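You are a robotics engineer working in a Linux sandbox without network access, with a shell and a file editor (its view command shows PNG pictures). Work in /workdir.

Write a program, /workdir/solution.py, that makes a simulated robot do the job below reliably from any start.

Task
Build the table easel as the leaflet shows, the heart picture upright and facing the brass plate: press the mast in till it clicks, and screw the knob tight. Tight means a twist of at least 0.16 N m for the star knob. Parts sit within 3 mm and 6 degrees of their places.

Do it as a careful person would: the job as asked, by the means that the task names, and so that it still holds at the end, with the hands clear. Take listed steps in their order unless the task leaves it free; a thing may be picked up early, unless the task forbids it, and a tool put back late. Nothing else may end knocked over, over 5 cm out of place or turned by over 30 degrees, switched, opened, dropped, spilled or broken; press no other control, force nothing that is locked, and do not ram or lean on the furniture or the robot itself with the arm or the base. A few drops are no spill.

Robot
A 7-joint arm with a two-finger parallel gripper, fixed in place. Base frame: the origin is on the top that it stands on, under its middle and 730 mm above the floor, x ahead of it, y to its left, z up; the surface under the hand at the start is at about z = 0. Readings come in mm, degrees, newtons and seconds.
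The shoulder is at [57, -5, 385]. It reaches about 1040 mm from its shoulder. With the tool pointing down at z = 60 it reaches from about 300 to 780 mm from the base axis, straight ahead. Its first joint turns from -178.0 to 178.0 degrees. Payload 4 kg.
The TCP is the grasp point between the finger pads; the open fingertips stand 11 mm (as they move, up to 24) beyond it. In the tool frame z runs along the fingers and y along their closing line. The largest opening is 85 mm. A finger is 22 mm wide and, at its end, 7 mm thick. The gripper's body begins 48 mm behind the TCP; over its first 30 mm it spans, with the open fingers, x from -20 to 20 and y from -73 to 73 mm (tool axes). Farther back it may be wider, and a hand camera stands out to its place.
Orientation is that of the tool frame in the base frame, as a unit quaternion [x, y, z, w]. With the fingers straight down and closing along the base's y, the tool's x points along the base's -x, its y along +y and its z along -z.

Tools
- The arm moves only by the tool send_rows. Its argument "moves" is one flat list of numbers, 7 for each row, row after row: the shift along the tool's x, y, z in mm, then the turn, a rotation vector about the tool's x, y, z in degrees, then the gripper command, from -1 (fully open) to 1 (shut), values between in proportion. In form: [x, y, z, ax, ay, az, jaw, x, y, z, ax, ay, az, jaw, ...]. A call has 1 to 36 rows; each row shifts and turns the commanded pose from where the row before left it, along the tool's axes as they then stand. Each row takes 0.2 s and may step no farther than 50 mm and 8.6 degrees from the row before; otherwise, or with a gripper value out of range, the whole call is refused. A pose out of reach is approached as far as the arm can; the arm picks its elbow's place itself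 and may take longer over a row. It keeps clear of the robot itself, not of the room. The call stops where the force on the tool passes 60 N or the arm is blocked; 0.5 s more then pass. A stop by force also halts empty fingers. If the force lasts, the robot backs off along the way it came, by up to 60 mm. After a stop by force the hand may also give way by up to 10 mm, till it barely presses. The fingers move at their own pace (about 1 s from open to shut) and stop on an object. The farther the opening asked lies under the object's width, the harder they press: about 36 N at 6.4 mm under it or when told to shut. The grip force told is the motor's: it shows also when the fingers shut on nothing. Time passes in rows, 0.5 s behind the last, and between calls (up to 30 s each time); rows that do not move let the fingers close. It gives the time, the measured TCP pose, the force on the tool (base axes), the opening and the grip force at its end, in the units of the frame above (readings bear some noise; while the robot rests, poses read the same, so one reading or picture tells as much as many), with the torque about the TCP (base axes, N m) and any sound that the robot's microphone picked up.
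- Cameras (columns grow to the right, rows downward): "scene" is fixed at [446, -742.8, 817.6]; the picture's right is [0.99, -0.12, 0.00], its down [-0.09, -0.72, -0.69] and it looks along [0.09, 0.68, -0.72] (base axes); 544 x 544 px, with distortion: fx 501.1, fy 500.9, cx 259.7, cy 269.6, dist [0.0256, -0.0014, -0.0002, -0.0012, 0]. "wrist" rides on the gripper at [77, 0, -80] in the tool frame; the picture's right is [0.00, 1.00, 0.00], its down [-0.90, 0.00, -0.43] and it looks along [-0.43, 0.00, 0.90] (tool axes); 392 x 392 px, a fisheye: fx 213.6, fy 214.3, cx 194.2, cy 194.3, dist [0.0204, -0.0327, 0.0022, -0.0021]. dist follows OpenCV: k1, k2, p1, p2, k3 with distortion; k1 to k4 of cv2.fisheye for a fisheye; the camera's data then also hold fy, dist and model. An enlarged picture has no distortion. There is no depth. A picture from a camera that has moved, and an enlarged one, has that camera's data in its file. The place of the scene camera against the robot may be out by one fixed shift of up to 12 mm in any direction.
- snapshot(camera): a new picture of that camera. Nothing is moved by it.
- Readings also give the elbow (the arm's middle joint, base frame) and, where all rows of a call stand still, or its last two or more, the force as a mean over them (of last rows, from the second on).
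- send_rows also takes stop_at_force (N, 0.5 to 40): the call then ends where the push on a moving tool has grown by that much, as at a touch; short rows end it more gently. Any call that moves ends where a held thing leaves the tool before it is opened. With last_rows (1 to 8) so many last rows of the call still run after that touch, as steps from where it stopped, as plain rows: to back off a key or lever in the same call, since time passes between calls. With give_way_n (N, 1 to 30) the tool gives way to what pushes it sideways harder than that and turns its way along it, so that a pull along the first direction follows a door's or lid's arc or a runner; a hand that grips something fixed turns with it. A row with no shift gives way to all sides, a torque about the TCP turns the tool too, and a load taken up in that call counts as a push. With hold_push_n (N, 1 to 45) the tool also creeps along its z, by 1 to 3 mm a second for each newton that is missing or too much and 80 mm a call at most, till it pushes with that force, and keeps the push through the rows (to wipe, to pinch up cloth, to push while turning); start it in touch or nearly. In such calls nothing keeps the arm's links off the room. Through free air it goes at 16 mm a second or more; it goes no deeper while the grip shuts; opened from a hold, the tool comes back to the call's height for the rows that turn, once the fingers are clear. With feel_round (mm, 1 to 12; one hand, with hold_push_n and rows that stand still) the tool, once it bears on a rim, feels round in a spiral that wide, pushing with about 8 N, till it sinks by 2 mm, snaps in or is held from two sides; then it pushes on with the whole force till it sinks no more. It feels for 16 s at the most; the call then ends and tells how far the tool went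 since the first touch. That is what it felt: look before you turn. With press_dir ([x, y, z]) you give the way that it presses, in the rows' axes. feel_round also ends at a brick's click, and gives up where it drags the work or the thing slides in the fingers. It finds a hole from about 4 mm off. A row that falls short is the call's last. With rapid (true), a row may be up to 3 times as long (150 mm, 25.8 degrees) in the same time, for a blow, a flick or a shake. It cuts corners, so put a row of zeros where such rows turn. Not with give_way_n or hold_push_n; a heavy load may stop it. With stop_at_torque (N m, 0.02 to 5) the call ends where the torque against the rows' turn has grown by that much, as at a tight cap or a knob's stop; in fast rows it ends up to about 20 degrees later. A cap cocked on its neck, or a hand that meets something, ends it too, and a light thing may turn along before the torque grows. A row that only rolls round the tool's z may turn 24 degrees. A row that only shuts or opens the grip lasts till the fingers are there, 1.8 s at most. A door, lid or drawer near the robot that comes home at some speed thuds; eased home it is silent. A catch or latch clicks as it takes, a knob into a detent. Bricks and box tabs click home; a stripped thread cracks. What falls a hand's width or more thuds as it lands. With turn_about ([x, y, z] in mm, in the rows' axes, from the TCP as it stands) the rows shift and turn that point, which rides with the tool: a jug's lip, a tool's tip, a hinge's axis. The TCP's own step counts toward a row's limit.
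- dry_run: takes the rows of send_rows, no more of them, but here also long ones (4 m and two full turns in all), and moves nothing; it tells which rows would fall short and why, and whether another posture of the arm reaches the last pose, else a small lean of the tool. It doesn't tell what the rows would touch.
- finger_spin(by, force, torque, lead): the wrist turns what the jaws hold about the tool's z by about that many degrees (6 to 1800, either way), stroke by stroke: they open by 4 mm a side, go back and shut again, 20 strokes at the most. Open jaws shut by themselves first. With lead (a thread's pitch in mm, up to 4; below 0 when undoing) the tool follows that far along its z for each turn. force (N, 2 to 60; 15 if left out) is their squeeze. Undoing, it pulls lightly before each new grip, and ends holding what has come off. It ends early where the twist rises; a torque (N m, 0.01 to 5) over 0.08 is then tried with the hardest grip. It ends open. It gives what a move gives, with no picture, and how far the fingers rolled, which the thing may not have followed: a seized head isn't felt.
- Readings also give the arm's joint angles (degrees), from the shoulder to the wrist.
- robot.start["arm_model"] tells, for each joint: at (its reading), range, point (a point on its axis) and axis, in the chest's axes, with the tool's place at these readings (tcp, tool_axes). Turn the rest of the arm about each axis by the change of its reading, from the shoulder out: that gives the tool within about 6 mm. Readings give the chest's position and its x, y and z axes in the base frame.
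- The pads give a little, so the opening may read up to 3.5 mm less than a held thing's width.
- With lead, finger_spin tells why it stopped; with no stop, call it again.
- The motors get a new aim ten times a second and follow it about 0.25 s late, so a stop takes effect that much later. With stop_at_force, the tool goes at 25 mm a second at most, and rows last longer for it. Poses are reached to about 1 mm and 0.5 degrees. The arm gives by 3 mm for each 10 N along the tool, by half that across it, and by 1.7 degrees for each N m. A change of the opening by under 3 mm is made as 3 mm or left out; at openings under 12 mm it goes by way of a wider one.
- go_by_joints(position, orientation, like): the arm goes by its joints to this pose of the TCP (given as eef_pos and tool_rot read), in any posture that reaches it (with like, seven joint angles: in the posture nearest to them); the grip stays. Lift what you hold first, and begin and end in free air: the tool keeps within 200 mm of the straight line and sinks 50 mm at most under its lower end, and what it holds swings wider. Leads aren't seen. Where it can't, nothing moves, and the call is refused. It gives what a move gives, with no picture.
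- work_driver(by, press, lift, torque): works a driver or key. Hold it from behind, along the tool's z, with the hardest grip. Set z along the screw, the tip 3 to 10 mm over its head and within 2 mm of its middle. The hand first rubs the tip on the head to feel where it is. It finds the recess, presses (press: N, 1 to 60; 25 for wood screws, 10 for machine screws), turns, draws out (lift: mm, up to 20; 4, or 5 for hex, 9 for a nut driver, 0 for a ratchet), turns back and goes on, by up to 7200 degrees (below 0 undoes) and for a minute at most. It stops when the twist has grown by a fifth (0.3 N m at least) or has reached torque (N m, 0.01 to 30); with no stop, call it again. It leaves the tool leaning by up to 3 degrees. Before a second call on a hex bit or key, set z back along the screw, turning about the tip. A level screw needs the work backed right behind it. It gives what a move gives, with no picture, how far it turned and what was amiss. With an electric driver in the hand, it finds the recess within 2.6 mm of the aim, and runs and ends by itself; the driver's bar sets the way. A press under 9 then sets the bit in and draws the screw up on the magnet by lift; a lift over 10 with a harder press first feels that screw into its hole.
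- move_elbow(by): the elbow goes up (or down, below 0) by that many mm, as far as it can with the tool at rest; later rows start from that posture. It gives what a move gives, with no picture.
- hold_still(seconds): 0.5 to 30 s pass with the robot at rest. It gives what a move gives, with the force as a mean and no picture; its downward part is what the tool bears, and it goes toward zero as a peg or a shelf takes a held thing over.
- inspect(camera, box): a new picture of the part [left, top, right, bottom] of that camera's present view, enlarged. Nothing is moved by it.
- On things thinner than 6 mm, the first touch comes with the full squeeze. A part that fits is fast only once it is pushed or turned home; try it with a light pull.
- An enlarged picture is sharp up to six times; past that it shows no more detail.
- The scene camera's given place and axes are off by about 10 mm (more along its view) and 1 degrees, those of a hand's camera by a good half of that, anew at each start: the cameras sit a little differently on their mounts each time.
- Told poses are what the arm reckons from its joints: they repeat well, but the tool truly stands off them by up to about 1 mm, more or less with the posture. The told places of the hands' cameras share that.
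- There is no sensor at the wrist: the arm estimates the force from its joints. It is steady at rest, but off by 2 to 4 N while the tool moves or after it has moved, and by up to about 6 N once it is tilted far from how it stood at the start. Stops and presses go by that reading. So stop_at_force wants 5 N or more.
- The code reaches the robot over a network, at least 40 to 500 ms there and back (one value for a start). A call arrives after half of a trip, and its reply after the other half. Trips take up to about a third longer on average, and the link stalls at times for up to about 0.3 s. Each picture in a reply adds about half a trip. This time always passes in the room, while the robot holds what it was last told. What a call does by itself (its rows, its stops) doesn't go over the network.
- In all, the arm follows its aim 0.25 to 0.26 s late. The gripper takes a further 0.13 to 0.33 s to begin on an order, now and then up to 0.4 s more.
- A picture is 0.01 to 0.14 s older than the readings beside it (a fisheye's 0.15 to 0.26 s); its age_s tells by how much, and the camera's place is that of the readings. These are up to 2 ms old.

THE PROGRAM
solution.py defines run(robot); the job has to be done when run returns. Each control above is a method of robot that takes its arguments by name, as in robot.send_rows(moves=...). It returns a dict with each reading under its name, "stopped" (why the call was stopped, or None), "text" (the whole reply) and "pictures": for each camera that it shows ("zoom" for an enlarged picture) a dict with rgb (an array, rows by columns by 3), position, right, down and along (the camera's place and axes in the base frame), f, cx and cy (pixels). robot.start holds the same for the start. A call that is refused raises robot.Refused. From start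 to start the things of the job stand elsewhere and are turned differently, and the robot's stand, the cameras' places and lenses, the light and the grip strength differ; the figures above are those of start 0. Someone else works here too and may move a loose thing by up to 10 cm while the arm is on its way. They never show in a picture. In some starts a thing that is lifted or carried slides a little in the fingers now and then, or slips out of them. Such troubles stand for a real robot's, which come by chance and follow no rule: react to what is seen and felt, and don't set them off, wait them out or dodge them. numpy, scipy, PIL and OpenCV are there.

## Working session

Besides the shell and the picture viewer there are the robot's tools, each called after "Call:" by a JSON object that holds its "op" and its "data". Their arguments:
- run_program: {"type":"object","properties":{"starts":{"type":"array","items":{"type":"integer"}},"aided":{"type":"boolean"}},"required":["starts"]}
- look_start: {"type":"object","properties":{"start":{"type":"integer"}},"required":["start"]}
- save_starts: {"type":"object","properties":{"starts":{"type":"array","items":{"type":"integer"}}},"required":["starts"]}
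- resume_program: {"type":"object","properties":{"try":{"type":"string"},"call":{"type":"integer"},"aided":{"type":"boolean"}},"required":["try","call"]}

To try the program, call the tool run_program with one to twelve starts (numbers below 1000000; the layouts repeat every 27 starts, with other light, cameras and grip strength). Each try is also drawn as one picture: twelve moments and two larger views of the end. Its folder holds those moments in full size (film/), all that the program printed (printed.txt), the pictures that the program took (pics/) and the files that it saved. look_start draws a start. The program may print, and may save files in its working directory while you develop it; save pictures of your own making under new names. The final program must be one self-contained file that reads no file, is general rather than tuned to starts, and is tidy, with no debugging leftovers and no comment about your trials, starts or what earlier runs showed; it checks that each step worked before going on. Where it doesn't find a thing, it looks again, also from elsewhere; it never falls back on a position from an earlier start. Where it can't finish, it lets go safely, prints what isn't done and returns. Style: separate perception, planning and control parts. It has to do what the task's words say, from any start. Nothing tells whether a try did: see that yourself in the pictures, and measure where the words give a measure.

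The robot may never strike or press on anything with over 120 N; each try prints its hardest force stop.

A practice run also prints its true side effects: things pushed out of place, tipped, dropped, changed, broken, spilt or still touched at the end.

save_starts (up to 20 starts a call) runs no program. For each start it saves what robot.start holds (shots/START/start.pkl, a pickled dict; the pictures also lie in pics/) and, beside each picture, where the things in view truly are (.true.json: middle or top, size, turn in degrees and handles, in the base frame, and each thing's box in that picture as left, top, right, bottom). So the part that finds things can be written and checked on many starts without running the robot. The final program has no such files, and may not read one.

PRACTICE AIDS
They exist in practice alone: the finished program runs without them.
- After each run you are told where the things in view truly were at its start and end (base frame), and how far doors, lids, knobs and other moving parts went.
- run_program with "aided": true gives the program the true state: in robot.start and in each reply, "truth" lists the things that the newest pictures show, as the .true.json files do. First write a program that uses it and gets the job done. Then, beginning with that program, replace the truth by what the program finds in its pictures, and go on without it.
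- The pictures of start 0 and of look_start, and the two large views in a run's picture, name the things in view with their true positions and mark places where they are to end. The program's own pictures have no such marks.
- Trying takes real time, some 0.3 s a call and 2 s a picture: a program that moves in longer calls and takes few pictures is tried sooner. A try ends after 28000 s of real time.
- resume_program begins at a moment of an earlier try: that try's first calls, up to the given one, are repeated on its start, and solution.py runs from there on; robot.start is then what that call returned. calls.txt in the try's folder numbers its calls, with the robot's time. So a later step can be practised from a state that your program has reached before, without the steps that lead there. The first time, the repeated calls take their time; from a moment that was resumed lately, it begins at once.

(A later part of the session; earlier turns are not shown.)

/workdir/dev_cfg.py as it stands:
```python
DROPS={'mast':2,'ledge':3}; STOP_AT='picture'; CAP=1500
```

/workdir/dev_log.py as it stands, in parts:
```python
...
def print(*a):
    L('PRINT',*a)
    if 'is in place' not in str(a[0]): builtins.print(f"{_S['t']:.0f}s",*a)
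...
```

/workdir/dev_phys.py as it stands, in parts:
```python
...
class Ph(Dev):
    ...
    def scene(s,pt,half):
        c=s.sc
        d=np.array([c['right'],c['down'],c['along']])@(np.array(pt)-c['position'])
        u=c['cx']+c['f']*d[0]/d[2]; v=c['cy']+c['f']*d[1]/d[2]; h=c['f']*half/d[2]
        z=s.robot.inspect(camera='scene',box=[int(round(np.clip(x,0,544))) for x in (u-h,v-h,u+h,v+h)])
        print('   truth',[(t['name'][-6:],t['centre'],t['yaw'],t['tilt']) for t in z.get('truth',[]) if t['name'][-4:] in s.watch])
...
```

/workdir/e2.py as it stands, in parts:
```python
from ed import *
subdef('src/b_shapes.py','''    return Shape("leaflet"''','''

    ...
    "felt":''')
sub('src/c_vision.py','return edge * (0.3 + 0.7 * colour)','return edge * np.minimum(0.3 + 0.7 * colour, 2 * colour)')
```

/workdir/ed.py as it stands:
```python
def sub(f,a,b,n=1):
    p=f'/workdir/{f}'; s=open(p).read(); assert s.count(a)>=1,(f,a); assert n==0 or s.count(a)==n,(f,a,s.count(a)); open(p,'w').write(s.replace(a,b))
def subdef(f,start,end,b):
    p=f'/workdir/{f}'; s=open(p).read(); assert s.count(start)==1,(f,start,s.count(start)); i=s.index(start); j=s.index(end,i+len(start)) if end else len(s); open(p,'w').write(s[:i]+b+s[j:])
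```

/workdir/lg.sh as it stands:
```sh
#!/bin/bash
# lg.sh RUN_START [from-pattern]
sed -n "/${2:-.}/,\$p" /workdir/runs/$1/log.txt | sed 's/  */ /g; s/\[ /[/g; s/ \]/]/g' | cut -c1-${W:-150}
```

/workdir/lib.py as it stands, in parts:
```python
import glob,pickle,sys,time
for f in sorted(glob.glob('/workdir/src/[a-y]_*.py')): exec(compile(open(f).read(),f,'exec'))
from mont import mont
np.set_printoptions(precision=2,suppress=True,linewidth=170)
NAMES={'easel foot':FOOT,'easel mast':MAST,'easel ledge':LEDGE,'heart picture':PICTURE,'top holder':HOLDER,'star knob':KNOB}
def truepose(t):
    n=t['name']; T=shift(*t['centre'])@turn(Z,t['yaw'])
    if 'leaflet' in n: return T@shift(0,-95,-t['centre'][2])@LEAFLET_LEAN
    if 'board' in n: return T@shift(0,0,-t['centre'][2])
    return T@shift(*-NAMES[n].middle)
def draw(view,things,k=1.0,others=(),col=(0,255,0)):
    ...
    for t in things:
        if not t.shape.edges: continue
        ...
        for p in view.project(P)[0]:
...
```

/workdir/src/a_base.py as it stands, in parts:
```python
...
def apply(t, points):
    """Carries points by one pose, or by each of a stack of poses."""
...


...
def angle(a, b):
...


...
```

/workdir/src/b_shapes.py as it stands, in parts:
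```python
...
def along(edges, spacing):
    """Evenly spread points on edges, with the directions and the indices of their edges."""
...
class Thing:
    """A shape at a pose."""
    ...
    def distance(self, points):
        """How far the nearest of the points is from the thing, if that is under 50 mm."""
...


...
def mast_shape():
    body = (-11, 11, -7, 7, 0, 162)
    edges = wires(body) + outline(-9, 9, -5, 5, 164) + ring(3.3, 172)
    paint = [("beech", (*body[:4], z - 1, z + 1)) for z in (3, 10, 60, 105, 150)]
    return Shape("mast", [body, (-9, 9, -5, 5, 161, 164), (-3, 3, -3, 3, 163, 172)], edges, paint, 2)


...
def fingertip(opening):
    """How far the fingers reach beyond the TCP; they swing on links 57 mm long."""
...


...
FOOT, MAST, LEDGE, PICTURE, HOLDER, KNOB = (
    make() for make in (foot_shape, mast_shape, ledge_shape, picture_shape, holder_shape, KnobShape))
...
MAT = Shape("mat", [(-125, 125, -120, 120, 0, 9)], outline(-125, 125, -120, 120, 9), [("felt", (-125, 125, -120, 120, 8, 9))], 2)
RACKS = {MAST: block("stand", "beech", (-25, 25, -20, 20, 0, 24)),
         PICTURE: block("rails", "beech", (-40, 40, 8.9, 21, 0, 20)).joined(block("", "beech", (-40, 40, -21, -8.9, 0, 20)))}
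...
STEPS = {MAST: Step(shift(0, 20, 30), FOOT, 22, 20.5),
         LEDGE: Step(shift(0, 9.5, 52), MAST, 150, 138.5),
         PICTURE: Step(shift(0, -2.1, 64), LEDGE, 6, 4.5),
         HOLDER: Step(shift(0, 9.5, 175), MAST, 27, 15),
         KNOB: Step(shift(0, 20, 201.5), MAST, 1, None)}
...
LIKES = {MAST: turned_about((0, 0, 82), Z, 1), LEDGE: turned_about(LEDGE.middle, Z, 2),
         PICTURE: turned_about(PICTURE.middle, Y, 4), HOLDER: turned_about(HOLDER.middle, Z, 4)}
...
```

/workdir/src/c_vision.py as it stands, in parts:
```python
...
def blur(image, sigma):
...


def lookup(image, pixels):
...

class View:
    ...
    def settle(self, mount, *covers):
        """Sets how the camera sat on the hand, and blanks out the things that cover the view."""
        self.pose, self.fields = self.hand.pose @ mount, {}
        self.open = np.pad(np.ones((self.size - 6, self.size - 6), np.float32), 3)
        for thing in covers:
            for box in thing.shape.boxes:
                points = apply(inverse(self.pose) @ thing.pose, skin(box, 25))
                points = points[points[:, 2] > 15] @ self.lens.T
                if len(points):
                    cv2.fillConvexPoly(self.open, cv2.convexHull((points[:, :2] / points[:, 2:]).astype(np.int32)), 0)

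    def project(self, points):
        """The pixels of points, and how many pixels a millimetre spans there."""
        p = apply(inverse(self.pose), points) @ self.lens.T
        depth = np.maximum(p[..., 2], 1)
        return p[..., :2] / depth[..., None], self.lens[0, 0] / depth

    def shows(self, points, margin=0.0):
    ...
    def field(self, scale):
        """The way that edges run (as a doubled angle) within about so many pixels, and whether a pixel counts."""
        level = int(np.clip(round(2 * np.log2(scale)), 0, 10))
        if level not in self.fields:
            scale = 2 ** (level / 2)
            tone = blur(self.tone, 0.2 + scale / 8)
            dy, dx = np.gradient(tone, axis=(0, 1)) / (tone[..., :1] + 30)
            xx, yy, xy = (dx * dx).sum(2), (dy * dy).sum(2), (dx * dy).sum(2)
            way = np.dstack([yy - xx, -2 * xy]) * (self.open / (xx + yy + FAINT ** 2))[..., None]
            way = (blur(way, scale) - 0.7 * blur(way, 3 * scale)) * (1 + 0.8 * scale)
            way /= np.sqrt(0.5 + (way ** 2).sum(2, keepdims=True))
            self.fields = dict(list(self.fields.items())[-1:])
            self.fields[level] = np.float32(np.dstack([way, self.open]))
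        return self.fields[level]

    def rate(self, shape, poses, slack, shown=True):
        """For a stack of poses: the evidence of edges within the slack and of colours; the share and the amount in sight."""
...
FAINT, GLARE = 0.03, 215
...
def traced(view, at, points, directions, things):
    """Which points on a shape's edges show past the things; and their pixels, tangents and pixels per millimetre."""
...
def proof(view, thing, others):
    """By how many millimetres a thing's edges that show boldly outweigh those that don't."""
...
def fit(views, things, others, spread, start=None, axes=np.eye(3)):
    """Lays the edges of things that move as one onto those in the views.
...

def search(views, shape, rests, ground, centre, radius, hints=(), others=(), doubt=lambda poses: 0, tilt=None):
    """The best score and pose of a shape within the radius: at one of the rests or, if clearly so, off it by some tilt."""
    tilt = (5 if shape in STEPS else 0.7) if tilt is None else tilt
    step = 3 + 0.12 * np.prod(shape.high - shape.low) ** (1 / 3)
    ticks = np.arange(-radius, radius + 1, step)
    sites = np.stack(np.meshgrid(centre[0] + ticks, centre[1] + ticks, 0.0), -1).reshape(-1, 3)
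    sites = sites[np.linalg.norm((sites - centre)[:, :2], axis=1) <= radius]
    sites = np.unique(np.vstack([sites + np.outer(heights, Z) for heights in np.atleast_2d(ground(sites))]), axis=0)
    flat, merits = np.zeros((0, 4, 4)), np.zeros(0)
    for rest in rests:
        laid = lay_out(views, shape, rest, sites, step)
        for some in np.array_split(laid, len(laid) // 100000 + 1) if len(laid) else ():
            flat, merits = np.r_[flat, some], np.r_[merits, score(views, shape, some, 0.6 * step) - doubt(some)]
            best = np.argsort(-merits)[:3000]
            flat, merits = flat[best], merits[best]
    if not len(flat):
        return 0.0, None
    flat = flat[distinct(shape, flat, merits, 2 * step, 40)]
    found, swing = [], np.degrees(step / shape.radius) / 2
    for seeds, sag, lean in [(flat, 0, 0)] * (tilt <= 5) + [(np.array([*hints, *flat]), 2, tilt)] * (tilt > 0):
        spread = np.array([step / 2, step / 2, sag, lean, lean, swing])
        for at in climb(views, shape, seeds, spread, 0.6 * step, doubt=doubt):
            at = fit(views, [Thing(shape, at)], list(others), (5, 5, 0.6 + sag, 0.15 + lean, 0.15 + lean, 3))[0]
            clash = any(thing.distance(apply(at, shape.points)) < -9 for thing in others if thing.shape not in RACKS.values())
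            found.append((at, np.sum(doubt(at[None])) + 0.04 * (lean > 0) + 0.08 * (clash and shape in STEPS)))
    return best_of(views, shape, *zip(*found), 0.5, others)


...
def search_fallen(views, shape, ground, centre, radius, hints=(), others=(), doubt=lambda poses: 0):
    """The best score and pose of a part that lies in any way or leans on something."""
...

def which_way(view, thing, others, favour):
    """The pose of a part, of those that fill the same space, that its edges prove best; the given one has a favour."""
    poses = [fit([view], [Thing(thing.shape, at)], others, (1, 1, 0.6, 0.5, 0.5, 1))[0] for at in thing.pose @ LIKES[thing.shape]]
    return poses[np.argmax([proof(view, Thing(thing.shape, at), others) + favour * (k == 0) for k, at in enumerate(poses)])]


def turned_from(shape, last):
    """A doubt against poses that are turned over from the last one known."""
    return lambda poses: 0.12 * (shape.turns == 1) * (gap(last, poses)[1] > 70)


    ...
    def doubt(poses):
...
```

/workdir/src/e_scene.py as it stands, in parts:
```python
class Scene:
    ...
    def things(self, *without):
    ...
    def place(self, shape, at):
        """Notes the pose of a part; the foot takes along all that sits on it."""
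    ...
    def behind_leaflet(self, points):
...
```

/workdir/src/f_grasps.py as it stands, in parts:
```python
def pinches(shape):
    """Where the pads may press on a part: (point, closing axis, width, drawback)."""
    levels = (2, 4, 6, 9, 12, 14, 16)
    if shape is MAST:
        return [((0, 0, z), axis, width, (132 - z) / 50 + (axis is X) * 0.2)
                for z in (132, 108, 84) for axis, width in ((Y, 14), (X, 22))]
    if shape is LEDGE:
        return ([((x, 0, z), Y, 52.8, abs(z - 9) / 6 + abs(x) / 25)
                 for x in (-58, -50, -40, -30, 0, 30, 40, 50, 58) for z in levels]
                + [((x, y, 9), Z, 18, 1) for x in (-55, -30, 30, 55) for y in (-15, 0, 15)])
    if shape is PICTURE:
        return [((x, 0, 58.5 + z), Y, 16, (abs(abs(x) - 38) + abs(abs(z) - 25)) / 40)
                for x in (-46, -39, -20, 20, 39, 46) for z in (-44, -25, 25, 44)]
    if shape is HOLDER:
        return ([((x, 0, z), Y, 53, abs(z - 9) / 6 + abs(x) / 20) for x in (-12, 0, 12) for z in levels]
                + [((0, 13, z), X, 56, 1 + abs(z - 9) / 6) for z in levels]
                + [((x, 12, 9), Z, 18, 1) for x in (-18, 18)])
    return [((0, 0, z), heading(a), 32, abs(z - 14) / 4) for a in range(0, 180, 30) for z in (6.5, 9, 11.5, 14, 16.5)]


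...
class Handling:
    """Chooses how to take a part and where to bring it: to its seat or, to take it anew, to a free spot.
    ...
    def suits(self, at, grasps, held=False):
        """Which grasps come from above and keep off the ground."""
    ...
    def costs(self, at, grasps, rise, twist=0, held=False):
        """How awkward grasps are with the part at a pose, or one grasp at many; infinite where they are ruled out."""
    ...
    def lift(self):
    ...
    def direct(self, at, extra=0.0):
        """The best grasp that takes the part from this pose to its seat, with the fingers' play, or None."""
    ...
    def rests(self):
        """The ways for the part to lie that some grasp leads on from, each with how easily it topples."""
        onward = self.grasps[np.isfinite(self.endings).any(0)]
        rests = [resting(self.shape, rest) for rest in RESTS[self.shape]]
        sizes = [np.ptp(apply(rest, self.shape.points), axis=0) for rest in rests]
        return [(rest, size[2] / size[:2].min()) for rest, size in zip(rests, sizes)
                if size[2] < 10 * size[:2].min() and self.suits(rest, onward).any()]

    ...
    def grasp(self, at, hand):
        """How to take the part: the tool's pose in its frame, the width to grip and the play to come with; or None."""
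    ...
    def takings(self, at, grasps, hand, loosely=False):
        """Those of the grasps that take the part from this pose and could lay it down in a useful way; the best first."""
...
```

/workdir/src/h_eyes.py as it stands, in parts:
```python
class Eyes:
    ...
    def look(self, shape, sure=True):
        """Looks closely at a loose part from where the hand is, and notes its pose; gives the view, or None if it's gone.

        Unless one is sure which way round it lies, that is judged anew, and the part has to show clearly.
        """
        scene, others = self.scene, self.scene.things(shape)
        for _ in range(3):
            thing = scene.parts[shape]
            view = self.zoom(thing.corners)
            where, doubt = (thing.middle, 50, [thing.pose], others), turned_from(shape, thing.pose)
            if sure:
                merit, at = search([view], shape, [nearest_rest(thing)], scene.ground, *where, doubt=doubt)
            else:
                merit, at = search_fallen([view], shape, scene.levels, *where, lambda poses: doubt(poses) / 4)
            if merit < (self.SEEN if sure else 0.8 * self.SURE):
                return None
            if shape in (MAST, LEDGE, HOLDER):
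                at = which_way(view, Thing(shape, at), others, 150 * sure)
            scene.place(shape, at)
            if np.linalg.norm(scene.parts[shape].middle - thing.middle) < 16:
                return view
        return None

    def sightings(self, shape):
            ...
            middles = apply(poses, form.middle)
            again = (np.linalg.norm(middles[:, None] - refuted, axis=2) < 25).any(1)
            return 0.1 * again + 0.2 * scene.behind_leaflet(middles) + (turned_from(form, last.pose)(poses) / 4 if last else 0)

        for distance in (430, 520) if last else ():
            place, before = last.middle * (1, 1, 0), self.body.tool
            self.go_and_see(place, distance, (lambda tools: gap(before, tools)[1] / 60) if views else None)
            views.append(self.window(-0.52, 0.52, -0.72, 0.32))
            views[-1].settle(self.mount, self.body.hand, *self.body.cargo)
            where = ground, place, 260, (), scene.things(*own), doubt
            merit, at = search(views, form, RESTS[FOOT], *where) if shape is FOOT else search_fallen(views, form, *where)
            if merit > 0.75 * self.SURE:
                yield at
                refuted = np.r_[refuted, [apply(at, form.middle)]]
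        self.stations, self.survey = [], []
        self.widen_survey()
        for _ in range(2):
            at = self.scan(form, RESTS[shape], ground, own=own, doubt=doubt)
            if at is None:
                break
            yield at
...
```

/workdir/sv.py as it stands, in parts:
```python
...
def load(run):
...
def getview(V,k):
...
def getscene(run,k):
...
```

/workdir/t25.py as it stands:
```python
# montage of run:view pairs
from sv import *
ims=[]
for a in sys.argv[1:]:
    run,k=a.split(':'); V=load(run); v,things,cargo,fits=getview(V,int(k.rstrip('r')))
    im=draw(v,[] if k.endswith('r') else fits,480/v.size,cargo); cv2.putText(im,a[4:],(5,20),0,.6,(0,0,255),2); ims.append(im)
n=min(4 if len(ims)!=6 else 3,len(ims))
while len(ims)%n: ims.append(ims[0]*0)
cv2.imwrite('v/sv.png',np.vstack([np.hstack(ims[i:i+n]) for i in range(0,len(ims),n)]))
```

View /workdir/v/sv.png

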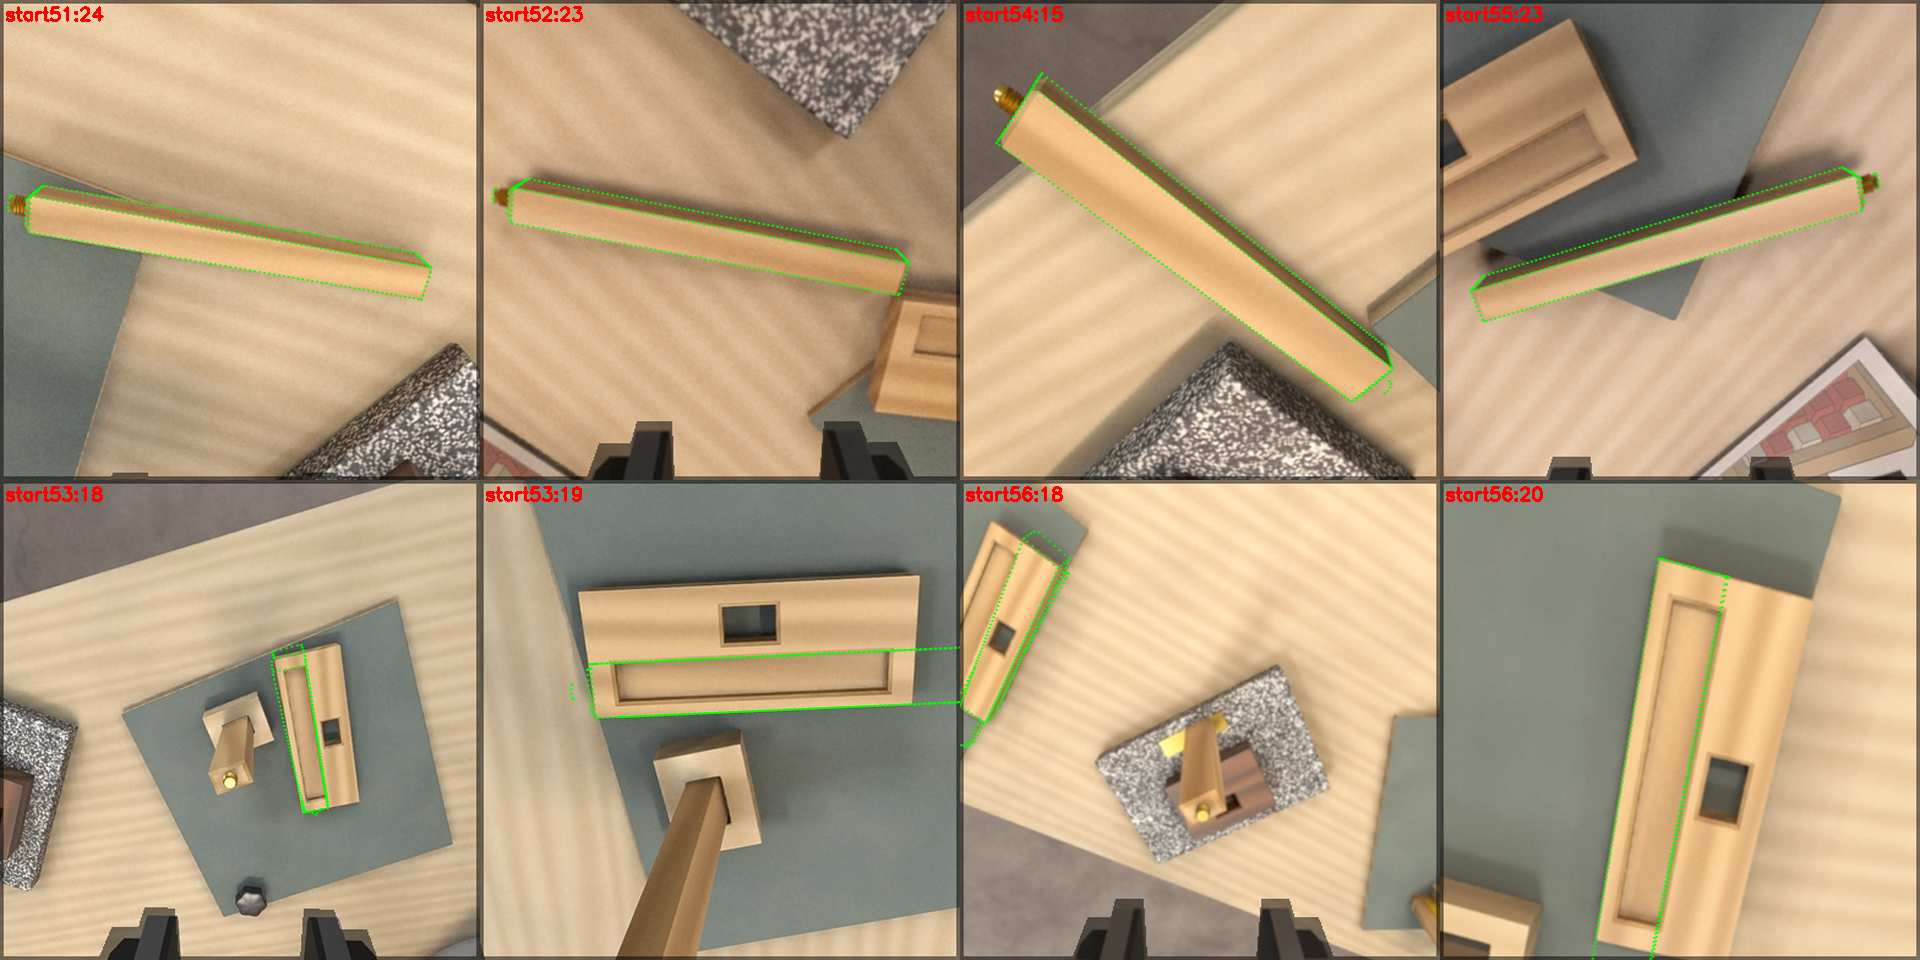

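```bash
cd /workdir && export OMP_NUM_THREADS=1 OPENBLAS_NUM_THREADS=1 && cat > t26.py <<'E'
from sv import *
# colours at the stud and on the body
for a in sys.argv[1:]:
    run,k=a.split(':'); V=load(run); v,things,cargo,fits=getview(V,int(k)); m=[t for t in fits+things if t.shape is MAST][0]
    red, green, blue = np.moveaxis(np.log(blur(v.rgb, 1.2) + 12), 2, 0); bright=(red+green+blue)/3
    C=np.dstack([red-green,green-blue,bright-np.percentile(bright,85)])
    P=v.project(apply(m.pose,[(0,0,166),(0,0,168),(0,0,170),(0,0,171.5),(0,0,-5),(0,0,100)]))[0]
    print(a,*lookup(C,P[None])[0])
E
python3 t26.py 025_start51:24 025_start52:23 025_start54:16 025_start55:23 025_start51:20 025_start51:21 024_start46:17 2>&1 | cut -c1-200
```

```text
025_start51:24 [ 0.36  0.7  -0.64] [ 0.49  1.63 -1.22] [ 0.46  1.41 -1.16] [ 0.33  0.89 -0.87] [ 0.22  0.34 -0.09] [ 0.28  0.41 -0.2 ]
025_start52:23 [ 0.36  0.52 -0.35] [ 0.52  1.23 -1.1 ] [ 0.51  1.32 -1.14] [ 0.41  0.91 -0.83] [ 0.24  0.29 -0.56] [ 0.32  0.42 -0.16]
025_start54:16 [ 0.46  1.35 -1.13] [ 0.46  1.53 -1.06] [ 0.39  1.24 -0.97] [ 0.14  0.63 -0.24] [ 0.21  0.3  -0.2 ] [ 0.3   0.44 -0.19]
025_start55:23 [ 0.34  0.51 -0.59] [ 0.42  1.12 -1.19] [ 0.37  1.   -1.11] [ 0.35  0.78 -1.08] [ 0.2   0.21 -0.08] [ 0.26  0.28 -0.09]
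025_start51:20 [ 0.2   0.81 -0.1 ] [ 0.2   0.81 -0.09] [ 0.2   0.81 -0.09] [ 0.19  0.8  -0.08] [ 0.34  0.49 -0.51] [ 0.29  0.48 -0.34]
025_start51:21 [ 0.29  0.76 -0.45] [0.   0.09 0.32] [-0.    0.07  0.33] [-0.    0.07  0.33] [ 0.33  0.48 -0.51] [ 0.36  0.52 -0.48]
024_start46:17 [ 0.14  0.63 -0.19] [0.08 0.55 0.05] [0.06 0.54 0.07] [0.06 0.52 0.08] [ 0.32  0.42 -0.57] [ 0.31  0.46 -0.41]
```

```bash
cd /workdir && export OMP_NUM_THREADS=1 OPENBLAS_NUM_THREADS=1 && python3 - <<'E'
from ed import *
sub('src/b_shapes.py','''for z in (3, 10, 60, 105, 150)]
''','''for z in (3, 10, 60, 105, 150)]
    paint += [("brass", (-2.8, 2.8, -2.8, 2.8, z - 1, z + 1)) for z in (167.5, 169.5)]
''')
sub('src/b_shapes.py','''    "red": ''','''    "brass": ((0.00, 0.60), (0.85, 3.00), (-2.0, 0.5)),
    "red": ''')
subdef('src/c_vision.py','def which_way(','def turned_from','''def which_way(view, thing, others, favour):
    """The pose of a part, of those that fill the same space, that edges and colours prove best; the given one has a favour."""
    shape = thing.shape
    poses = [fit([view], [Thing(shape, at)], others, (1, 1, 0.6, 0.5, 0.5, 1))[0] for at in thing.pose @ LIKES[shape]]
    merits = [proof(view, Thing(shape, at), others) + 400 * view.rate(shape, at[None], 1)[1, 0] for at in poses]
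    return poses[np.argmax(merits + favour * np.eye(len(poses))[0])]


''')
sub('src/c_vision.py','''        self.open = np.pad(np.ones((self.size - 6, self.size - 6), np.float32), 3)
''','''        self.open = np.pad(np.ones((self.size - 6, self.size - 6), np.float32), 3)
        self.unexplained = np.ones_like(self.open)
''')
sub('src/c_vision.py','''    def project(self, points):''','''    def discount(self, things):
        """Lets the edges of known things count for nothing in a search."""
        for thing in things:
            if thing.shape.edges and self.shows(thing.middle, thing.shape.radius):
                others = [other for other in things if other is not thing]
                thing = Thing(thing.shape, fit([self], [thing], others, (2, 2, 0.5, 0.2, 0.2, 1))[0])
                _, pixels, _, scales = traced(self, thing.pose, *along(np.array(thing.shape.edges), 1)[:2], [thing, *others])
                for pixel, scale in zip(pixels.round().astype(int).tolist(), scales):
                    cv2.circle(self.unexplained, pixel, int(2 + 0.8 * scale), 0, -1)
        self.fields = {}

    def project(self, points):''')
sub('src/c_vision.py','(self.open / (xx + yy + FAINT ** 2))','(self.open * self.unexplained / (xx + yy + FAINT ** 2))')
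sub('src/h_eyes.py','''            views[-1].settle(self.mount, self.body.hand, *self.body.cargo)
''','''            views[-1].settle(self.mount, self.body.hand, *self.body.cargo)
            views[-1].discount(scene.things(*own))
''')
sub('src/h_eyes.py','''            else:
                merit, at = search_fallen(''','''            else:
                view.discount(others)
                merit, at = search_fallen(''')
sub('src/f_grasps.py','''        return [((0, 0, z), axis, width, (132 - z) / 50 + (axis is X) * 0.2)
                for z in (132, 108, 84) for axis, width in ((Y, 14), (X, 22))]
''','''        return [(z * Z + off * np.cross(axis, Z), axis, width, (132 - z) / 50 + (axis is X) * 0.2 + abs(off) / 3)
                for z in (132, 108, 87) for axis, width in ((Y, 14), (X, 22)) for off in (0, 4, -4, 7, -7)]
''')
sub('src/f_grasps.py','size[2] < 10 * size[:2].min()','size[2] < 13 * size[:2].min()')
E
cat > t24.py <<'E'
from sv import *
# run:shape:views  -> fallen search (+ grasp)
ims=[]
for a in sys.argv[1:]:
    run,name,ks=a.split(':'); V=load(run); ks=list(map(int,ks.split(','))); sh=next(s for s in STEPS if name in s.name)
    sc,tool,*_=getscene(run,ks[0]); sc.parts.pop(sh,None); t=next(t for n,t in V[ks[-1]][1][5][1].items() if NAMES.get(n) is sh)
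    views=[getview(V,k)[0] for k in ks]; doubt=lambda poses:0.2*sc.behind_leaflet(apply(poses,sh.middle))
    for v in views: v.discount(sc.things())
    wide=views[0].project(np.array(t['centre']))[1]<1.2
    t0=time.process_time(); m,at=search_fallen(views,sh,sc.levels,np.array(t['centre'])*(1,1,0)+(20,10,0),260 if wide else 50,(),sc.things(),doubt)
    if not wide and sh in LIKES and sh is not PICTURE: at=which_way(views[0],Thing(sh,at),sc.things(),0)
    print(a,wide,round(m,2),apply(at,sh.middle)-t['centre'],angle(at[:3,2],Z).round(1),t['tilt'],round(time.process_time()-t0),end=' ')
    sc.place(sh,at); t0=time.process_time(); H=Handling(sc,sh); r=H.grasp(at,tool)
    print('GRASP',None if r is None else (apply(r[0],Z*(fingertip(r[1])-8)).round(),f"lean {angle((at@r[0])[:3,2],-Z):.0f} w{r[1]} +{r[2]}",H.direct(at) is not None),round(time.process_time()-t0),flush=True)
    ims.append(draw(views[-1],[Thing(sh,at)],480/views[-1].size))
while len(ims)%4: ims.append(ims[0]*0)
cv2.imwrite('v/sv.png',np.vstack([np.hstack(ims[i:i+4]) for i in range(0,len(ims),4)]))
E
(python3 t24.py 025_start53:mast:18 025_start56:mast:18 025_start54:mast:14 025_start52:mast:22 > /tmp/o1 2>&1 &) ; python3 t24.py 025_start51:mast:24 025_start52:mast:23 025_start54:mast:15 025_start55:mast:23 025_start55:mast:30; sleep 45; cat /tmp/o1
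```

```text
025_start51:mast:24 False 0.51 [ 3.   -1.06 -7.05] 90.0 86 1 GRASP (array([ 0.,  0., 87.]), 'lean 0 w14 +32', False) 3
025_start52:mast:23 False 0.5 [-0.5   0.3   0.07] 90.1 90 1 GRASP (array([ -4.,   0., 132.]), 'lean 38 w14 +32', True) 1
025_start54:mast:15 False 0.56 [ 0.24  0.13 -0.6 ] 89.5 90 1 GRASP (array([  0.,   4., 132.]), 'lean 0 w22 +32', False) 20
025_start55:mast:23 False 0.45 [ 0.09 -0.51 -0.19] 90.0 90 1 GRASP (array([  0.,   0., 108.]), 'lean 8 w14 +24', False) 1
025_start55:mast:30 False 0.42 [ 0.54  0.61 -0.85] 96.0 97 3 GRASP (array([  0.,   4., 132.]), 'lean 7 w22 +9', False) 2
025_start53:mast:18 True 0.38 [ 0.41 -1.25  0.37] 174.3 4 23 GRASP None 0
025_start56:mast:18 True 0.25 [-5.13  1.22  3.08] 178.8 0 45 GRASP None 0
```

```bash
cd /workdir && export OMP_NUM_THREADS=1 OPENBLAS_NUM_THREADS=1 && cat /tmp/o1 | tail -2; python3 - <<'E'
from ed import *
sub('src/c_vision.py','''            clash = any(thing.distance(apply(at, shape.points)) < -9 for thing in others if thing.shape not in RACKS.values())
            found.append((at, np.sum(doubt(at[None])) + 0.04 * (lean > 0) + 0.08 * (clash and shape in STEPS)))
''','''            found.append((at, np.sum(doubt(at[None])) + 0.04 * (lean > 0) + 0.08 * clashes(Thing(shape, at), others)))
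''')
sub('src/c_vision.py','''def search(views''','''def clashes(part, others):
    """Whether a part reaches deep into another thing; the racks have holes for it."""
    points = apply(part.pose, part.shape.points)
    return part.shape in STEPS and any(thing.distance(points) < (-3 if thing.shape is MAT else -9)
                                       for thing in others if thing.shape not in RACKS.values())


def search(views''')
sub('src/h_eyes.py','''            if merit > 0.75 * self.SURE:
                yield at''','''            if merit > 1.2 * self.SEEN:
                yield at''')
E
python3 t24.py 025_start51:mast:24; python3 build.py dev_noscrew.py dev_cfg.py dev_drop.py dev_log.py
```

```text
025_start54:mast:14 True 0.56 [0.34 0.61 0.08] 90.0 90 2 GRASP (array([ -0.,   4., 132.]), 'lean 0 w22 +32', False) 21
025_start52:mast:22 True 0.43 [-0.5   0.74  0.31] 90.0 90 2 GRASP (array([ -4.,   0., 132.]), 'lean 45 w14 +32', True) 1
025_start51:mast:24 False 0.48 [ 21.03 -18.73   1.56] 90.0 86 1 GRASP (array([  0.,   0., 132.]), 'lean 0 w14 +24', False) 3
2291 lines
```

Call:
{"op": "run_program", "data": {"starts": [51,52,53,54,55,56], "aided": true}}

```text
start 51: the program ran to its end; ended at 547 s after 199 calls; force stops 0; side effects: easel ledge was dropped, not set down; picture: runs/026_start51/film.png
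truly, at the start (base frame, mm): easel foot middle [527.0, -15.0, 26.0], turned -166.0 degrees; easel ledge middle [707.0, -251.0, 18.0], turned -59.0 degrees; heart picture middle [381.0, 299.0, 68.0], turned 140.0 degrees; top holder middle [380.0, 147.0, 18.0], turned 160.0 degrees; easel mast middle [751.0, -163.0, 95.0], turned 130.0 degrees; star knob middle [844.0, -229.0, 20.0], turned -71.0 degrees; picture board middle [314.0, 251.0, 15.0], turned 140.0 degrees; easel leaflet middle [274.0, -219.0, 133.0], turned 127.0 degrees
truly, at the end (base frame, mm): easel foot middle [527.0, -15.0, 26.0], turned -166.0 degrees; easel ledge middle [529.0, -25.0, 61.0], turned -166.0 degrees; heart picture middle [381.0, 299.0, 68.0], turned 140.0 degrees; top holder middle [380.0, 147.0, 18.0], turned 160.0 degrees; easel mast middle [532.0, -35.0, 116.0], turned -167.0 degrees; star knob middle [844.0, -230.0, 20.0], turned -71.0 degrees; mast board middle [713.0, -235.0, 17.0], turned 130.0 degrees; easel leaflet middle [274.0, -219.0, 133.0], turned 127.0 degrees; picture board middle [314.0, 251.0, 15.0], turned 140.0 degrees
112s The mast: it slipped out of the fingers.
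179s The mast: it slipped out of the fingers.
354s The ledge: it slipped out of the fingers.
429s The ledge: it slipped out of the fingers.
474s The ledge: it slipped out of the fingers.
544s Giving up: stop. Not done: picture, top holder, star knob.

start 52: the program ran to its end; ended at 541 s after 119 calls; force stops 0; side effects: none; picture: runs/026_start52/film.png
truly, at the start (base frame, mm): easel foot middle [521.0, -38.0, 26.0], turned 54.0 degrees; easel ledge middle [322.0, -169.0, 18.0], turned 82.0 degrees; heart picture middle [727.0, 144.0, 68.0], turned 58.0 degrees; top holder middle [698.0, 29.0, 15.0], turned -26.0 degrees; easel mast middle [354.0, -276.0, 95.0], turned 43.0 degrees; star knob middle [482.0, -193.0, 11.0], turned -13.0 degrees; mast board middle [280.0, -242.0, 17.0], turned 43.0 degrees
truly, at the end (base frame, mm): easel foot middle [521.0, -38.0, 26.0], turned 54.0 degrees; easel ledge middle [322.0, -169.0, 18.0], turned 82.0 degrees; heart picture middle [727.0, 144.0, 68.0], turned 58.0 degrees; top holder middle [698.0, 29.0, 15.0], turned -26.0 degrees; easel mast middle [501.0, -162.0, 11.0], turned 144.0 degrees; star knob middle [478.0, -212.0, 11.0], turned -27.0 degrees; mast board middle [280.0, -242.0, 17.0], turned 43.0 degrees; picture board middle [670.0, 203.0, 15.0], turned 58.0 degrees
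142s The mast: it slipped out of the fingers.
163s The mast: there is no way to take it.
208s The mast: there is no way to take it.
252s The mast: there is no way to take it.
296s The mast: there is no way to take it.
340s The mast: there is no way to take it.
384s The mast: there is no way to take it.
429s The mast: there is no way to take it.
473s The mast: there is no way to take it.
517s The mast: there is no way to take it.
517s Giving up: the mast could not be fitted. Not done: mast, ledge, picture, top holder, star knob.

start 53: the program ran to its end; ended at 809 s after 234 calls; force stops 0; side effects: none; picture: runs/026_start53/film.png
truly, at the start (base frame, mm): easel foot middle [610.0, 25.0, 26.0], turned 98.0 degrees; easel ledge middle [377.0, -181.0, 18.0], turned 133.0 degrees; heart picture middle [793.0, 178.0, 68.0], turned 39.0 degrees; top holder middle [708.0, 265.0, 18.0], turned -125.0 degrees; easel mast middle [441.0, -152.0, 95.0], turned 52.0 degrees; star knob middle [336.0, 1.0, 20.0], turned 172.0 degrees; mast board middle [363.0, -129.0, 17.0], turned 52.0 degrees
truly, at the end (base frame, mm): easel foot middle [610.0, 25.0, 26.0], turned 98.0 degrees; easel ledge middle [601.0, 23.0, 61.0], turned 98.0 degrees; heart picture middle [793.0, 178.0, 68.0], turned 39.0 degrees; top holder middle [708.0, 265.0, 18.0], turned -125.0 degrees; easel mast middle [590.0, 22.0, 116.0], turned 98.0 degrees; star knob middle [336.0, 1.0, 20.0], turned 172.0 degrees; mast board middle [363.0, -129.0, 17.0], turned 52.0 degrees; picture board middle [758.0, 253.0, 15.0], turned 39.0 degrees; easel leaflet middle [468.0, 352.0, 133.0], turned 36.0 degrees
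130s The mast: it slipped out of the fingers.
239s The mast: it slipped out of the fingers.
290s The mast: there is no way to take it.
553s The ledge: it slipped out of the fingers.
645s The ledge: it slipped out of the fingers.
725s The ledge: it slipped out of the fingers.
806s Giving up: stop. Not done: picture, top holder, star knob.

start 54: the program ran to its end; ended at 698 s after 203 calls; force stops 0; side effects: none; picture: runs/026_start54/film.png
truly, at the start (base frame, mm): easel foot middle [472.0, -79.0, 26.0], turned -122.0 degrees; easel ledge middle [200.0, -223.0, 18.0], turned -166.0 degrees; heart picture middle [749.0, 106.0, 68.0], turned 40.0 degrees; top holder middle [624.0, 92.0, 18.0], turned 37.0 degrees; easel mast middle [333.0, -258.0, 95.0], turned 55.0 degrees; star knob middle [296.0, -329.0, 20.0], turned 1.0 degrees; mast board middle [254.0, -240.0, 17.0], turned 55.0 degrees
truly, at the end (base frame, mm): easel foot middle [472.0, -79.0, 26.0], turned -122.0 degrees; easel ledge middle [480.0, -84.0, 61.0], turned -122.0 degrees; heart picture middle [749.0, 106.0, 68.0], turned 40.0 degrees; top holder middle [624.0, 92.0, 18.0], turned 37.0 degrees; easel mast middle [489.0, -89.0, 116.0], turned 58.0 degrees; star knob middle [296.0, -329.0, 20.0], turned 2.0 degrees; easel leaflet middle [360.0, 220.0, 133.0], turned 45.0 degrees; picture board middle [712.0, 180.0, 15.0], turned 40.0 degrees; mast board middle [254.0, -240.0, 17.0], turned 55.0 degrees
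131s The mast: it slipped out of the fingers.
218s The mast: it slipped out of the fingers.
367s The ledge: it slipped out of the fingers.
440s The ledge: it slipped out of the fingers.
498s The ledge: the hand met something on the way to it.
590s The ledge: it slipped out of the fingers.
695s Giving up: stop. Not done: picture, top holder, star knob.

start 55: the program ran to its end; ended at 630 s after 161 calls; force stops 0; side effects: none; picture: runs/026_start55/film.png
truly, at the start (base frame, mm): easel foot middle [545.0, 129.0, 26.0], turned 71.0 degrees; easel ledge middle [403.0, -26.0, 18.0], turned -165.0 degrees; heart picture middle [804.0, 205.0, 68.0], turned 43.0 degrees; top holder middle [666.0, 300.0, 18.0], turned 66.0 degrees; easel mast middle [437.0, -130.0, 95.0], turned 57.0 degrees; star knob middle [383.0, -231.0, 20.0], turned -169.0 degrees; mast board middle [358.0, -114.0, 17.0], turned 57.0 degrees
truly, at the end (base frame, mm): easel foot middle [545.0, 129.0, 26.0], turned 71.0 degrees; easel ledge middle [391.0, 156.0, 9.0], turned -145.0 degrees; heart picture middle [804.0, 205.0, 68.0], turned 43.0 degrees; top holder middle [666.0, 300.0, 18.0], turned 66.0 degrees; easel mast middle [526.0, 135.0, 116.0], turned 71.0 degrees; star knob middle [383.0, -231.0, 20.0], turned -169.0 degrees; easel leaflet middle [351.0, 283.0, 133.0], turned 36.0 degrees; mast board middle [358.0, -114.0, 17.0], turned 57.0 degrees; picture board middle [764.0, 277.0, 15.0], turned 43.0 degrees
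144s The mast: it slipped out of the fingers.
263s The ledge: it slipped out of the fingers.
330s The ledge: it slipped out of the fingers.
378s The ledge: there is no way to take it.
410s The ledge: there is no way to take it.
442s The ledge: there is no way to take it.
474s The ledge: there is no way to take it.
507s The ledge: there is no way to take it.
539s The ledge: there is no way to take it.
571s The ledge: there is no way to take it.
603s The ledge: there is no way to take it.
603s Giving up: the ledge could not be fitted. Not done: ledge, picture, top holder, star knob.

start 56: the program ran to its end; ended at 425 s after 168 calls; force stops 0; side effects: none; picture: runs/026_start56/film.png
truly, at the start (base frame, mm): easel foot middle [515.0, -12.0, 26.0], turned -83.0 degrees; easel ledge middle [339.0, -138.0, 18.0], turned -54.0 degrees; heart picture middle [748.0, 192.0, 68.0], turned 71.0 degrees; top holder middle [542.0, 235.0, 16.0], turned 21.0 degrees; easel mast middle [328.0, -253.0, 95.0], turned 33.0 degrees; star knob middle [235.0, -224.0, 20.0], turned -70.0 degrees; mast board middle [262.0, -207.0, 17.0], turned 33.0 degrees
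truly, at the end (base frame, mm): easel foot middle [515.0, -12.0, 26.0], turned -83.0 degrees; easel ledge middle [524.0, -11.0, 61.0], turned -83.0 degrees; heart picture middle [748.0, 192.0, 68.0], turned 71.0 degrees; top holder middle [542.0, 235.0, 16.0], turned 21.0 degrees; easel mast middle [535.0, -9.0, 116.0], turned 97.0 degrees; star knob middle [235.0, -224.0, 20.0], turned -70.0 degrees; picture board middle [678.0, 237.0, 15.0], turned 71.0 degrees; easel leaflet middle [286.0, 311.0, 133.0], turned 61.0 degrees; mast board middle [262.0, -207.0, 17.0], turned 33.0 degrees
123s The mast: it slipped out of the fingers.
243s The ledge: it slipped out of the fingers.
289s The ledge: it slipped out of the fingers.
351s The ledge: it slipped out of the fingers.
423s Giving up: stop. Not done: picture, top holder, star knob.
```

```bash
cd /workdir && export OMP_NUM_THREADS=1 OPENBLAS_NUM_THREADS=1; f(){ W=${4:-135} ./lg.sh 026_start$1 "$2" | grep -vE "way \[|arrived|swing|low " | head -$3; }; echo 51; f 51 "DROP ledge" 60 | grep -E "DROP|DEST|GRASP|line|n=1"|cut -c1-120; echo 52; f 52 DROP 6; echo 53; f 53 "^ *239" 9; echo 55; f 55 "^ *330" 6; echo 54; f 54 "^ *440" 9
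```

```text
51
 349 DROP ledge 0.8 [529.3 -155.9 233.6]
 357 search ledge n=1 v34 0.52 [531.6 -138.6 8.7] err [-0.4 0.4 -0.3] yaw -0.7 tilt 180.0/180 3s
 369 search ledge n=1 v35 0.54 [531.5 -139.1 8.5] err [-0.5 -0.1 -0.5] yaw -0.5 tilt 180.0/180 1s
 369 GRASP ledge [-30. 0. 6.] lean 15 w52.8 +9
 397 search ledge n=1 v36 0.58 [531.5 -138.6 9.] err [-0.5 0.4 -0.] yaw -0.5 tilt 180.0/180 1s
 410 DEST [595.5 -232.8 78.8] False
 424 DROP ledge 0.36 [509.2 -124.3 154.6]
 433 search ledge n=1 v38 0.46 [573.4 -137.7 13.] err [0.4 -0.7 -2.] yaw 0.4 tilt 8.1/5 3s
 440 search ledge n=1 v39 0.51 [573.2 -137.2 15.] err [0.2 -0.2 -0.] yaw 0.1 tilt 4.6/5 1s
 440 GRASP ledge [-50. 0. 12.] lean 11 w52.8 +32
 451 search ledge n=1 v40 0.54 [573.2 -136.5 14.7] err [0.2 0.5 -0.3] yaw 0.0 tilt 4.4/5 1s
 463 DEST [527.7 -21.4 52.6] True
 469 DROP ledge 0.56 [566.1 -118.2 235.7]
 477 search ledge n=1 v42 0.47 [626.6 -140. 17.7] err [-0.4 1. -0.3] yaw -0.5 tilt 0.0/7 4s
 485 search ledge n=1 v43 0.51 [627.3 -140. 18.1] err [0.3 1. 0.1] yaw -0.4 tilt 6.9/7 1s
 485 GRASP ledge [-50. 0. 12.] lean 9 w52.8 +32
 496 search ledge n=1 v44 0.55 [627.5 -140.2 18.3] err [0.5 0.8 0.3] yaw -0.4 tilt 6.7/7 1s
 509 DEST [527.7 -21.4 52.6] True
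 518 DEST [528.7 -23.9 51.8] True
 523 line 13 8.0 off [-0.1 0.2 -0.1] 0.4 F [-1.5 0.4 0.] 
 540 line 143 6.0 off [-0.2 -0.2 8.6] 0.1 F [-0.1 1.5 0.2] STOP 
52
 137 DROP mast 0.56 [413.5 -117.2 159.5]
 140 grip 0.0 35.3 [-1.1, 1.0, -0.9] 
 142 PRINT The mast: it slipped out of the fingers.
 145 search mast n=1 v22 0.51 [502.4 -162.6 13.4] err [1.4 -0.6 2.4] yaw 7.6 tilt 98.7/90 4s
 155 search mast n=1 v23 0.55 [500.7 -161.7 10.5] err [-0.3 0.3 -0.5] yaw -33.2 tilt 90.0/90 1s
 155 GRASP mast [-4. 0. 132.] lean 30 w14 +32
53
 239 PRINT The mast: it slipped out of the fingers.
 243 search mast n=1 v24 0.33 [441.3 -152.3 94.2] err [0.3 -1.3 -0.8] yaw -3.5 tilt 0.0/0 2s
 243 search mast n=1L v24 0.41 [441.9 -153.6 93.3] err [0.9 -2.6 -1.7] yaw -3.5 tilt 178.4/0 38s
 280 search mast n=1 v25 0.18 [440.4 -147.4 118.2] err [-0.6 3.6 23.2] yaw -86.1 tilt 0.0/0 1s
 280 search mast n=1L v25 0.31 [442.8 -148.8 99.5] err [1.8 2.2 4.5] yaw -12.9 tilt 177.5/0 5s
 280 GRASP none
 290 search mast n=1 v26 0.30 [443.6 -148.5 101.7] err [2.6 2.5 6.7] yaw -12.0 tilt 179.5/0 1s
 290 GRASP none
 290 PRINT The mast: there is no way to take it.
55
 330 PRINT The ledge: it slipped out of the fingers.
 333 search ledge n=1 v41 0.39 [389.4 157.1 9.5] err [-1.6 1.1 0.5] yaw -0.6 tilt 180.0/180 1s
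 333 search ledge n=1L v41 0.33 [389.5 157.9 10.] err [-1.5 1.9 1.] yaw -0.4 tilt 173.0/180 16s
 355 search ledge n=1 v42 0.50 [390.1 155.9 9.4] err [-0.9 -0.1 0.4] yaw 0.0 tilt 180.0/180 1s
 355 GRASP none
 378 search ledge n=1 v43 0.49 [390.4 155.7 9.4] err [-0.6 -0.3 0.4] yaw 0.1 tilt 180.0/180 1s
54
 440 PRINT The ledge: it slipped out of the fingers.
 447 search ledge n=1 v34 0.51 [385.8 3.9 9.] err [-0.2 -0.1 0.] yaw 0.8 tilt 0.0/0 3s
 459 search ledge n=1 v35 0.54 [385.8 4.6 9.3] err [-0.2 0.6 0.3] yaw 1.0 tilt 0.0/0 1s
 459 GRASP ledge [-50. 0. 12.] lean 15 w52.8 +14
 489 search ledge n=1 v36 0.54 [386.2 3.8 9.4] err [0.2 -0.2 0.4] yaw 1.0 tilt 0.1/0 1s
 497 line 86 12.0 off [3.1 2.4 12.9] 0.3 F [-0.3 -2. 1.8] STOP 
 498 PRINT The ledge: the hand met something on the way to it.
 498 GRASP ledge [-40. 0. 14.] lean 30 w52.8 +14
 532 search ledge n=1 v37 0.52 [406.1 59.1 9.7] err [0.1 1.1 0.7] yaw 0.4 tilt 0.1/0 1s
```

```bash
cd /workdir && export OMP_NUM_THREADS=1 OPENBLAS_NUM_THREADS=1 && W=135 ./lg.sh 026_start52 "^ *155" | head -8; python3 t25.py 026_start52:23 026_start55:41 026_start53:24 026_start53:25
```

```text
 155 search mast n=1 v23 0.55 [500.7 -161.7 10.5] err [-0.3 0.3 -0.5] yaw -33.2 tilt 90.0/90 1s
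 155 way [483. 465.] 
 155 GRASP mast [-4. 0. 132.] lean 30 w14 +32
 161 swing [578. -218. 101.] [-25. 79. 2. 28. -7. 102. -9.] dq 2.0 
 163 search mast n=1 v24 0.61 [492.6 -155.4 10.8] err [-8.4 6.6 -0.2] yaw 43.2 tilt 90.0/90 1s
 163 way [296. 288.] 
 163 GRASP none
 163 PRINT The mast: there is no way to take it.
```

View /workdir/v/sv.png

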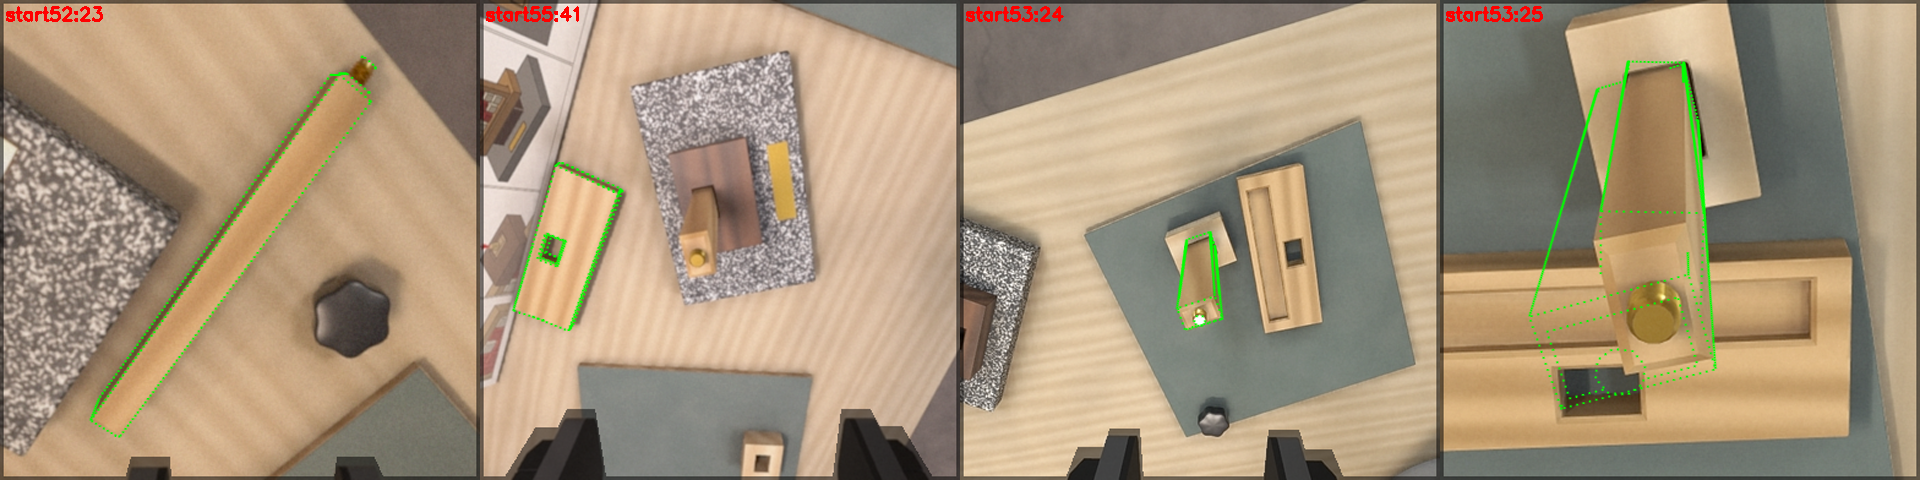

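```bash
cd /workdir && export OMP_NUM_THREADS=1 OPENBLAS_NUM_THREADS=1 && for s in 51 53 54 55 56; do echo -n "$s: "; grep DROP runs/026_start$s/log.txt | awk '{gsub(/[\[\]]/," "); printf "%s %s; ",$3,$NF}'; echo; done; grep -l "dropped" runs/*/printed.txt runs/*/*.txt 2>/dev/null | sort -u | head; ls runs/026_start51; cat > t27.py <<'E'
from sv import *
V=load('026_start52'); sc,tool,*_=getscene('026_start52',25); at=sc.parts[MAST].pose; print(at); H=Handling(sc,MAST); g=H.grasps
print('suits',H.suits(at,g).sum(),'cost',np.isfinite(H.costs(at,g,H.lift())).sum(),'endings',np.isfinite(H.endings).any(0).sum(), 'rests',len(H.rests))
print(len(list(H.takings(at,g,tool))))
V=load('026_start52'); sc,tool,*_=getscene('026_start52',24); print(sc.parts[MAST].pose)
E
python3 t27.py
```

```text
51: mast 165.1; mast 156.8; ledge 233.6; ledge 154.6; ledge 235.7; 
53: mast 165.7; mast 164.7; ledge 233.5; ledge 79.; ledge 117.9; 
54: mast 183.8; mast 161.2; ledge 209.8; ledge 39.9; ledge 64.1; 
55: mast 160.8; ledge 79.5; ledge 234.5; 
56: mast 160.8; ledge 116.5; ledge 137.1; 
calls.txt
film
film.png
log.txt
pics
printed.txt
solution.py
views.pkl
[[   0.01   -0.59   -0.81  562.2 ]
 [   0.     -0.81    0.59 -206.24]
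 [  -1.     -0.01   -0.     11.06]
 [   0.      0.      0.      1.  ]]
suits 162 cost 94 endings 1008 rests 3
0
[[   0.      0.59    0.81  431.17]
 [  -0.      0.81   -0.59 -111.13]
 [  -1.     -0.      0.      9.95]
 [   0.      0.      0.      1.  ]]
```

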